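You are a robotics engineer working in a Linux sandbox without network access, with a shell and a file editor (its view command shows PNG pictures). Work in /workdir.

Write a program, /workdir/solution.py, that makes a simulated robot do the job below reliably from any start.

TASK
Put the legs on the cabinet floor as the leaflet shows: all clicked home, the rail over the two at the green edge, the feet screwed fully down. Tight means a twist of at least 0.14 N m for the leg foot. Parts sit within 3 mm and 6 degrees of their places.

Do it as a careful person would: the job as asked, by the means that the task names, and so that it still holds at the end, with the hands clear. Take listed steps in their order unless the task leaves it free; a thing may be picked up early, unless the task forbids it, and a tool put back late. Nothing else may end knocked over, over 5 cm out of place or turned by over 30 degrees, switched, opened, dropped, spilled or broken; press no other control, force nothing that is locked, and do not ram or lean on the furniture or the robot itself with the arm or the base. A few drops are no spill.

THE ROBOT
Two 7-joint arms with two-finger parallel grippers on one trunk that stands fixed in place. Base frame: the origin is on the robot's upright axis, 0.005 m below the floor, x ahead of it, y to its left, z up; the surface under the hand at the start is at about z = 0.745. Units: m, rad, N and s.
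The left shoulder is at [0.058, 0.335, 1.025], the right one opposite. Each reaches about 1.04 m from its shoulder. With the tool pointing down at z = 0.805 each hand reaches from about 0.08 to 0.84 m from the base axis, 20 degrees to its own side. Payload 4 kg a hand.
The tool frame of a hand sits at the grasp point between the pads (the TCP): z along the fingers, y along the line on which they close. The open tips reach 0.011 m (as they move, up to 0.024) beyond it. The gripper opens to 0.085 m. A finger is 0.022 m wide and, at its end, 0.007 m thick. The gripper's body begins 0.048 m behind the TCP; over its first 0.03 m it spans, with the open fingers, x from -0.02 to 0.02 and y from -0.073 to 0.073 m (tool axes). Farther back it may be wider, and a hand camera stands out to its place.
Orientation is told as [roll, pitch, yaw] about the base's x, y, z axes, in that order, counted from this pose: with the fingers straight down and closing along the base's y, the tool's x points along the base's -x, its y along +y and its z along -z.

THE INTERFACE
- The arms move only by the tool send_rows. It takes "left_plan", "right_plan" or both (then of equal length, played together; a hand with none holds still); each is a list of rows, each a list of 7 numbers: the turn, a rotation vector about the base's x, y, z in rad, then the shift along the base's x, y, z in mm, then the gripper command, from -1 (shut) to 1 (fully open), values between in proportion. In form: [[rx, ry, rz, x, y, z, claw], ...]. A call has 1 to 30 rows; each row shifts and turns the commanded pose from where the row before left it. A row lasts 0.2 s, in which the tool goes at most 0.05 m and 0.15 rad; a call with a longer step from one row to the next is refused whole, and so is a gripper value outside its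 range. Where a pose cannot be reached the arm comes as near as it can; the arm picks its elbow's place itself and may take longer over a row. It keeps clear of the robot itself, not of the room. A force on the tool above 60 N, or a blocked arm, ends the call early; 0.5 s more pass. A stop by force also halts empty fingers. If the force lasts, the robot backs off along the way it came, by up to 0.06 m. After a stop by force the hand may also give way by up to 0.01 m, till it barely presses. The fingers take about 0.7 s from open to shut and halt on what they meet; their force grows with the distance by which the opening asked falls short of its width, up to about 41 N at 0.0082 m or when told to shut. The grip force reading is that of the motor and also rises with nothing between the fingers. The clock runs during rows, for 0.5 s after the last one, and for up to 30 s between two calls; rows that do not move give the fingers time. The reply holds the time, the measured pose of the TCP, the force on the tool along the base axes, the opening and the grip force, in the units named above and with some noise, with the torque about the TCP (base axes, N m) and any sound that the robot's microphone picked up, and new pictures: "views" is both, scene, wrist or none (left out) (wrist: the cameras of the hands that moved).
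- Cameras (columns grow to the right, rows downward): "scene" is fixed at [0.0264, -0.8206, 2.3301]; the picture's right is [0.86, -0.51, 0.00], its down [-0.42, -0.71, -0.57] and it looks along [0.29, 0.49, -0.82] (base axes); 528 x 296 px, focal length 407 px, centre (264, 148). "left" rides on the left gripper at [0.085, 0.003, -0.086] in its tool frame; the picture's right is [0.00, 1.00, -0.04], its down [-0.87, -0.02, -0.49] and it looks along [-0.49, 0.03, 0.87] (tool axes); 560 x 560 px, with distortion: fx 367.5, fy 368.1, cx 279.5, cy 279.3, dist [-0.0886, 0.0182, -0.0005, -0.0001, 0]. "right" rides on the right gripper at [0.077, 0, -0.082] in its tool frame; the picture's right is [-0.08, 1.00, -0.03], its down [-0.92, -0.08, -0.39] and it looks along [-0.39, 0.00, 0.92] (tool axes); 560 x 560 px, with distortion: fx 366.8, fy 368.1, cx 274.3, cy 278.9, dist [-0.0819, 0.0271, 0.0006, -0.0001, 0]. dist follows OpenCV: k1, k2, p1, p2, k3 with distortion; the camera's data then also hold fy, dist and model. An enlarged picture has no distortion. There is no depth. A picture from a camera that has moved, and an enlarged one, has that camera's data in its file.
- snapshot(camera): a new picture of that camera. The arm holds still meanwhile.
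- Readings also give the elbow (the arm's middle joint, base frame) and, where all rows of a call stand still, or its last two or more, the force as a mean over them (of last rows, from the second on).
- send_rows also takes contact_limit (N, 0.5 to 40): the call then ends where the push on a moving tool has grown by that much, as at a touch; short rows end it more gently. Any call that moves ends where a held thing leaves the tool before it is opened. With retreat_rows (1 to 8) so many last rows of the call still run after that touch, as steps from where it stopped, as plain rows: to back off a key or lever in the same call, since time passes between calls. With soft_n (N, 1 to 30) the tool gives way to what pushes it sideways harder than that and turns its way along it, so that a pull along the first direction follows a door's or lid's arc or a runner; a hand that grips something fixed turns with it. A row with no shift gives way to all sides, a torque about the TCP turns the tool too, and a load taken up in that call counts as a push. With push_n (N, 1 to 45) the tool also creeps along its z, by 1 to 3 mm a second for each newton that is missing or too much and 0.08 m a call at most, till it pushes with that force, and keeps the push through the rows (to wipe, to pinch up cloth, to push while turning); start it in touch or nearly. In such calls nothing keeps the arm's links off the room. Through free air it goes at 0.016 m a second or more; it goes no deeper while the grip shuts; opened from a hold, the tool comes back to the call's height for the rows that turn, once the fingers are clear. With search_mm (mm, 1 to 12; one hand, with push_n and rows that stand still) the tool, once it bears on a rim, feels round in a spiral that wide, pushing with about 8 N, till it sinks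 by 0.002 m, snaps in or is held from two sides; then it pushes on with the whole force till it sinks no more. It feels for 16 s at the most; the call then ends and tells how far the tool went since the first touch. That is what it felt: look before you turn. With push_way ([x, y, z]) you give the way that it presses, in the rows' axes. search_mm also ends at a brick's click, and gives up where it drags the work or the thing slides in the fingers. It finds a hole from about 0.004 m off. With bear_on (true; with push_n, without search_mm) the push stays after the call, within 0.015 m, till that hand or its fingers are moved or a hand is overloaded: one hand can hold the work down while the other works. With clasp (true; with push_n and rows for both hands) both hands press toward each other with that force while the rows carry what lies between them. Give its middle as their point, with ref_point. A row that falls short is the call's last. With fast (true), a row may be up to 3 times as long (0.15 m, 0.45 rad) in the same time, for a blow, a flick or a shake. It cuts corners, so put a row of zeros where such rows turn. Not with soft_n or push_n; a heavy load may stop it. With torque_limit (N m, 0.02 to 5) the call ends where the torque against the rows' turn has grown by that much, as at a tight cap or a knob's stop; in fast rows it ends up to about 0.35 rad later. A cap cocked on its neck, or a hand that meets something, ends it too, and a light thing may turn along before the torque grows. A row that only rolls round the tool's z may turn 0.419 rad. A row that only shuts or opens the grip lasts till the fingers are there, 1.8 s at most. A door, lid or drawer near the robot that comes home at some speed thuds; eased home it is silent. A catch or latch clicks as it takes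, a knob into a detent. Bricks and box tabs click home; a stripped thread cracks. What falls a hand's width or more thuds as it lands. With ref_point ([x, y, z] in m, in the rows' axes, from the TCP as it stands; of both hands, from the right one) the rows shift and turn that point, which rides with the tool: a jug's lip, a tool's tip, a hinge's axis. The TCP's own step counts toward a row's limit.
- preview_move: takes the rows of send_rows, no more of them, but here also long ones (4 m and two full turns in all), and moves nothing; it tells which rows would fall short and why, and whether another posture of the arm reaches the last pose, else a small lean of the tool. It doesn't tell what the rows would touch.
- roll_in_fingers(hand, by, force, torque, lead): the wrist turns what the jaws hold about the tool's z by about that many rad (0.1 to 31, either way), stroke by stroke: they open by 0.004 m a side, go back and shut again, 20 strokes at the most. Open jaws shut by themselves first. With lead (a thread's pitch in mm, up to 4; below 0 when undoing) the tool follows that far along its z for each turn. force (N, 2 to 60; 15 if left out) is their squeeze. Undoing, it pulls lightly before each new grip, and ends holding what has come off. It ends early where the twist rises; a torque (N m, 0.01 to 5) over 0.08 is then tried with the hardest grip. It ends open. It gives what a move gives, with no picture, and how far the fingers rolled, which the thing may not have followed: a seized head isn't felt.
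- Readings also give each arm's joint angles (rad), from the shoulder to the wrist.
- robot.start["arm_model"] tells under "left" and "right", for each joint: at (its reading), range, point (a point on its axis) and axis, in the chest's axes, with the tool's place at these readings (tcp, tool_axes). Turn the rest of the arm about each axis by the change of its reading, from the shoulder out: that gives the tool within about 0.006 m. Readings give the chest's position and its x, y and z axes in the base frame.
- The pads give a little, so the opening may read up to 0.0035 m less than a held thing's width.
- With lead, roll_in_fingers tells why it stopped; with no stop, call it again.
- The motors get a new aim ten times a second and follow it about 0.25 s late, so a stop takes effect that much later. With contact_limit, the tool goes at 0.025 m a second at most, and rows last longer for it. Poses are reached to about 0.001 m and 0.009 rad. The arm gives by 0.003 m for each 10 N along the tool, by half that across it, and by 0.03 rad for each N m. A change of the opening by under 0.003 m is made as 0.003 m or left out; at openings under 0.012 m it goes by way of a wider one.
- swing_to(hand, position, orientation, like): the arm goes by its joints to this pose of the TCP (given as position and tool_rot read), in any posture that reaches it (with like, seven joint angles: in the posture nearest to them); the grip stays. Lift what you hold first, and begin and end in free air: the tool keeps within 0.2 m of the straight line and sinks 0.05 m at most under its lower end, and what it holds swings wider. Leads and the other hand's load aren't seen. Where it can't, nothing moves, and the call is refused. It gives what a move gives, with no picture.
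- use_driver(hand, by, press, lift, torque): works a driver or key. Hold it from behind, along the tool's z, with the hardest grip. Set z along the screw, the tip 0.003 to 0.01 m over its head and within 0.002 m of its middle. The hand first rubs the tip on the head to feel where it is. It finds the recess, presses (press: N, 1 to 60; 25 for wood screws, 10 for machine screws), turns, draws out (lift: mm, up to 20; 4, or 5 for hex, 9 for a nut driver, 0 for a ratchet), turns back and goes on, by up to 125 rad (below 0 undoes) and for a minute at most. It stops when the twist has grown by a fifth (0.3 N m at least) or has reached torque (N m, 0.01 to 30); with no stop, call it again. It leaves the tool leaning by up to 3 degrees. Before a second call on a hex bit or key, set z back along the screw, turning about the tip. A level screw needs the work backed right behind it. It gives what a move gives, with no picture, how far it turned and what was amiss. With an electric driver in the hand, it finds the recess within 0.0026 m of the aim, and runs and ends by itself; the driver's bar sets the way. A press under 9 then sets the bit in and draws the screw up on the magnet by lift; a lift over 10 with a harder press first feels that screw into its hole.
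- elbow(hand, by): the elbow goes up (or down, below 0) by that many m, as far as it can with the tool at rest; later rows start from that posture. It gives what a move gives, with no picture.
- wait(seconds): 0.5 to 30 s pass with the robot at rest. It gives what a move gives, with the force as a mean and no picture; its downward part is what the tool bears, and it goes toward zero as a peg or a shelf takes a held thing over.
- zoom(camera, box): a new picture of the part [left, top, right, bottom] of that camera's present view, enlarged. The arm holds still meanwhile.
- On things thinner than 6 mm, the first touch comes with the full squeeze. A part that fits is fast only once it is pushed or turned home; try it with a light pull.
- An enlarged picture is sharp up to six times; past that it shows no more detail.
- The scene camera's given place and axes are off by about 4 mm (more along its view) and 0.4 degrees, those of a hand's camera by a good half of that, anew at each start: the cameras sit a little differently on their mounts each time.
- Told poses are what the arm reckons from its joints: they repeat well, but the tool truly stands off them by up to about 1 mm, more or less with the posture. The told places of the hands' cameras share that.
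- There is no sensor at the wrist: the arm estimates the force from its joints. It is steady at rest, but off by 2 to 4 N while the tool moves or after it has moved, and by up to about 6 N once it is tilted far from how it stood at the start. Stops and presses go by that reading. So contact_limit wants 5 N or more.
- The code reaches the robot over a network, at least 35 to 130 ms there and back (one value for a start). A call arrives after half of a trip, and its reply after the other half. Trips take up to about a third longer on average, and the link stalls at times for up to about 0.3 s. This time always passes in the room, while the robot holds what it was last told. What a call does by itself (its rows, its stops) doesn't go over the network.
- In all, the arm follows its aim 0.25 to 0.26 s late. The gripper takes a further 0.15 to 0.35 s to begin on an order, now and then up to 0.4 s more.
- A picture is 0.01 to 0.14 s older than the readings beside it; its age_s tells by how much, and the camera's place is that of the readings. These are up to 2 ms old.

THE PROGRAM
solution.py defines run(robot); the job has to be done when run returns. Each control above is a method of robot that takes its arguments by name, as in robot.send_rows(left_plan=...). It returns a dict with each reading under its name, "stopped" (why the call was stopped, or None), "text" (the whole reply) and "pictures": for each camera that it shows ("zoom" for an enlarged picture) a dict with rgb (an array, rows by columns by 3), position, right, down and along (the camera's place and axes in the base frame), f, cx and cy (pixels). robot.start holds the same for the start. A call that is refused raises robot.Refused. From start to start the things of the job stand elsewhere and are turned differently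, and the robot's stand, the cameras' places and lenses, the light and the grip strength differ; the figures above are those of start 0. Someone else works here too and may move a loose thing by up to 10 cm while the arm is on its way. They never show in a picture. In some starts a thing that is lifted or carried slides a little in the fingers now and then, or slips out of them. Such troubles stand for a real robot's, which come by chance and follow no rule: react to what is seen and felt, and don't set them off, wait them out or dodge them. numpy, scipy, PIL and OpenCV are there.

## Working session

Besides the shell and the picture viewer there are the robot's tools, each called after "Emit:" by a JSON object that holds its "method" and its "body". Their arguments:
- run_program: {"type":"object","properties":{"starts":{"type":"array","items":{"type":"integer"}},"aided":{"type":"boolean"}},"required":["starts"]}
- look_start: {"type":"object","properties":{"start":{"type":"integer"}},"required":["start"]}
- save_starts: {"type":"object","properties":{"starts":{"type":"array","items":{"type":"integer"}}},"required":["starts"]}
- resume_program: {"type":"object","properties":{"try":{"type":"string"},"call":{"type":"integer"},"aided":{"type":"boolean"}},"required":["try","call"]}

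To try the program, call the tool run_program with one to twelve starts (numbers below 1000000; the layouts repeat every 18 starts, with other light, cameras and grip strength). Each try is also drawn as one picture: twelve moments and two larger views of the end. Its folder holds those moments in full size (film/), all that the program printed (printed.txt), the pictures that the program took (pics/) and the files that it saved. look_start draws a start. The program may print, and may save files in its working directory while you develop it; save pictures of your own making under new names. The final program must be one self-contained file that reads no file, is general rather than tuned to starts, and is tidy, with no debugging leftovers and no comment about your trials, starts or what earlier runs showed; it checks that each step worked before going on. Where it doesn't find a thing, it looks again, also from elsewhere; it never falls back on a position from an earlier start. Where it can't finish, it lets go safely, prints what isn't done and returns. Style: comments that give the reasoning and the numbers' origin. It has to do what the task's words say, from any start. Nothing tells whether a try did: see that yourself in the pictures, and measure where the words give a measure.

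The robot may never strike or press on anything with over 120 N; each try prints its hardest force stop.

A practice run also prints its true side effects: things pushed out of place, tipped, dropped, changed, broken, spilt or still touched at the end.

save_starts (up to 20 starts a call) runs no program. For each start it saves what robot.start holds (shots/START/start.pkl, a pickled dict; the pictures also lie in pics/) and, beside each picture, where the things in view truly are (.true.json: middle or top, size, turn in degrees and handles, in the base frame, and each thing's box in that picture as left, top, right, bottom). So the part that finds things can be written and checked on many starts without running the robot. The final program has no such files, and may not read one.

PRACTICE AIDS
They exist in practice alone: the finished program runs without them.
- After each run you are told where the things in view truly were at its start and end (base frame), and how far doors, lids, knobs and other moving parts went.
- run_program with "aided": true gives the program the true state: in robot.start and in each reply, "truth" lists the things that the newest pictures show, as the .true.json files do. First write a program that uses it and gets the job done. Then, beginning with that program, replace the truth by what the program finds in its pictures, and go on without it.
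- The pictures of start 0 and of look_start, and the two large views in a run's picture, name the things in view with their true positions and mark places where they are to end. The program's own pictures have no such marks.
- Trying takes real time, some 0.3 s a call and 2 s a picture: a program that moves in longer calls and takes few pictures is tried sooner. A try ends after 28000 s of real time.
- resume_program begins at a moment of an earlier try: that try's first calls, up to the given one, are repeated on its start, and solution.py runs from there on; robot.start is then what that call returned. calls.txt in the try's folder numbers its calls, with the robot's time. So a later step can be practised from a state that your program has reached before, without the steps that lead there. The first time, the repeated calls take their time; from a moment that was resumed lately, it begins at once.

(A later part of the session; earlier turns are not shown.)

```bash
cd /workdir && python3 - <<'E'
import cv2,glob,numpy as np
ims=[]
for s in range(2018,2024):
    o=cv2.resize(cv2.imread(sorted(glob.glob(f'runs/030_start{s}/pics/*.png'))[-1]),(340,340),interpolation=cv2.INTER_AREA); cv2.putText(o,str(s),(5,20),0,0.7,(0,0,255),2); ims.append(o)
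cv2.imwrite('tmp/a.png',np.vstack([np.hstack(ims[i:i+3]) for i in (0,3)]))
E
cmp solution.py runs/030_start2023/solution.py && echo "solution.py is the tried file"; cat runs/029_*/printed.txt runs/030_*/printed.txt | sort | uniq -c
```

```text
solution.py is the tried file
     18 All parts are home and the feet are tight.
      1 Looking again, because the fingers missed the foot.
      1 Looking again, because the fingers missed the holder.
      1 Looking again, because the fingers missed the rail.
      1 Looking again, because the holder slipped out of the fingers.
      1 Looking again, because the leg is no longer where it was.
      4 Looking again, because the leg slipped out of the fingers.
```

View /workdir/tmp/a.png

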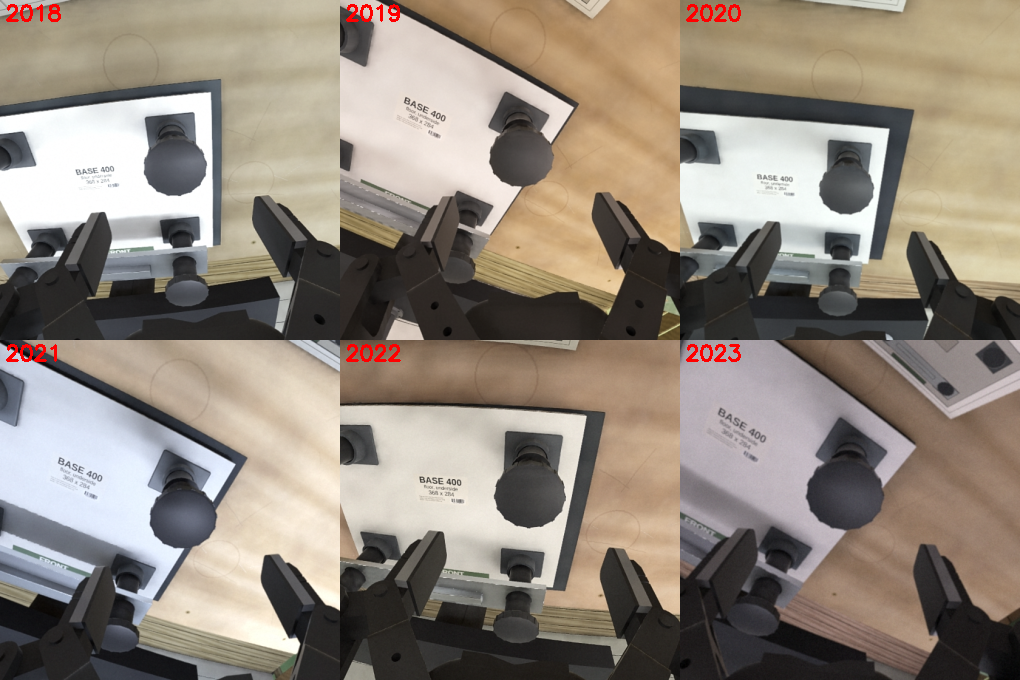

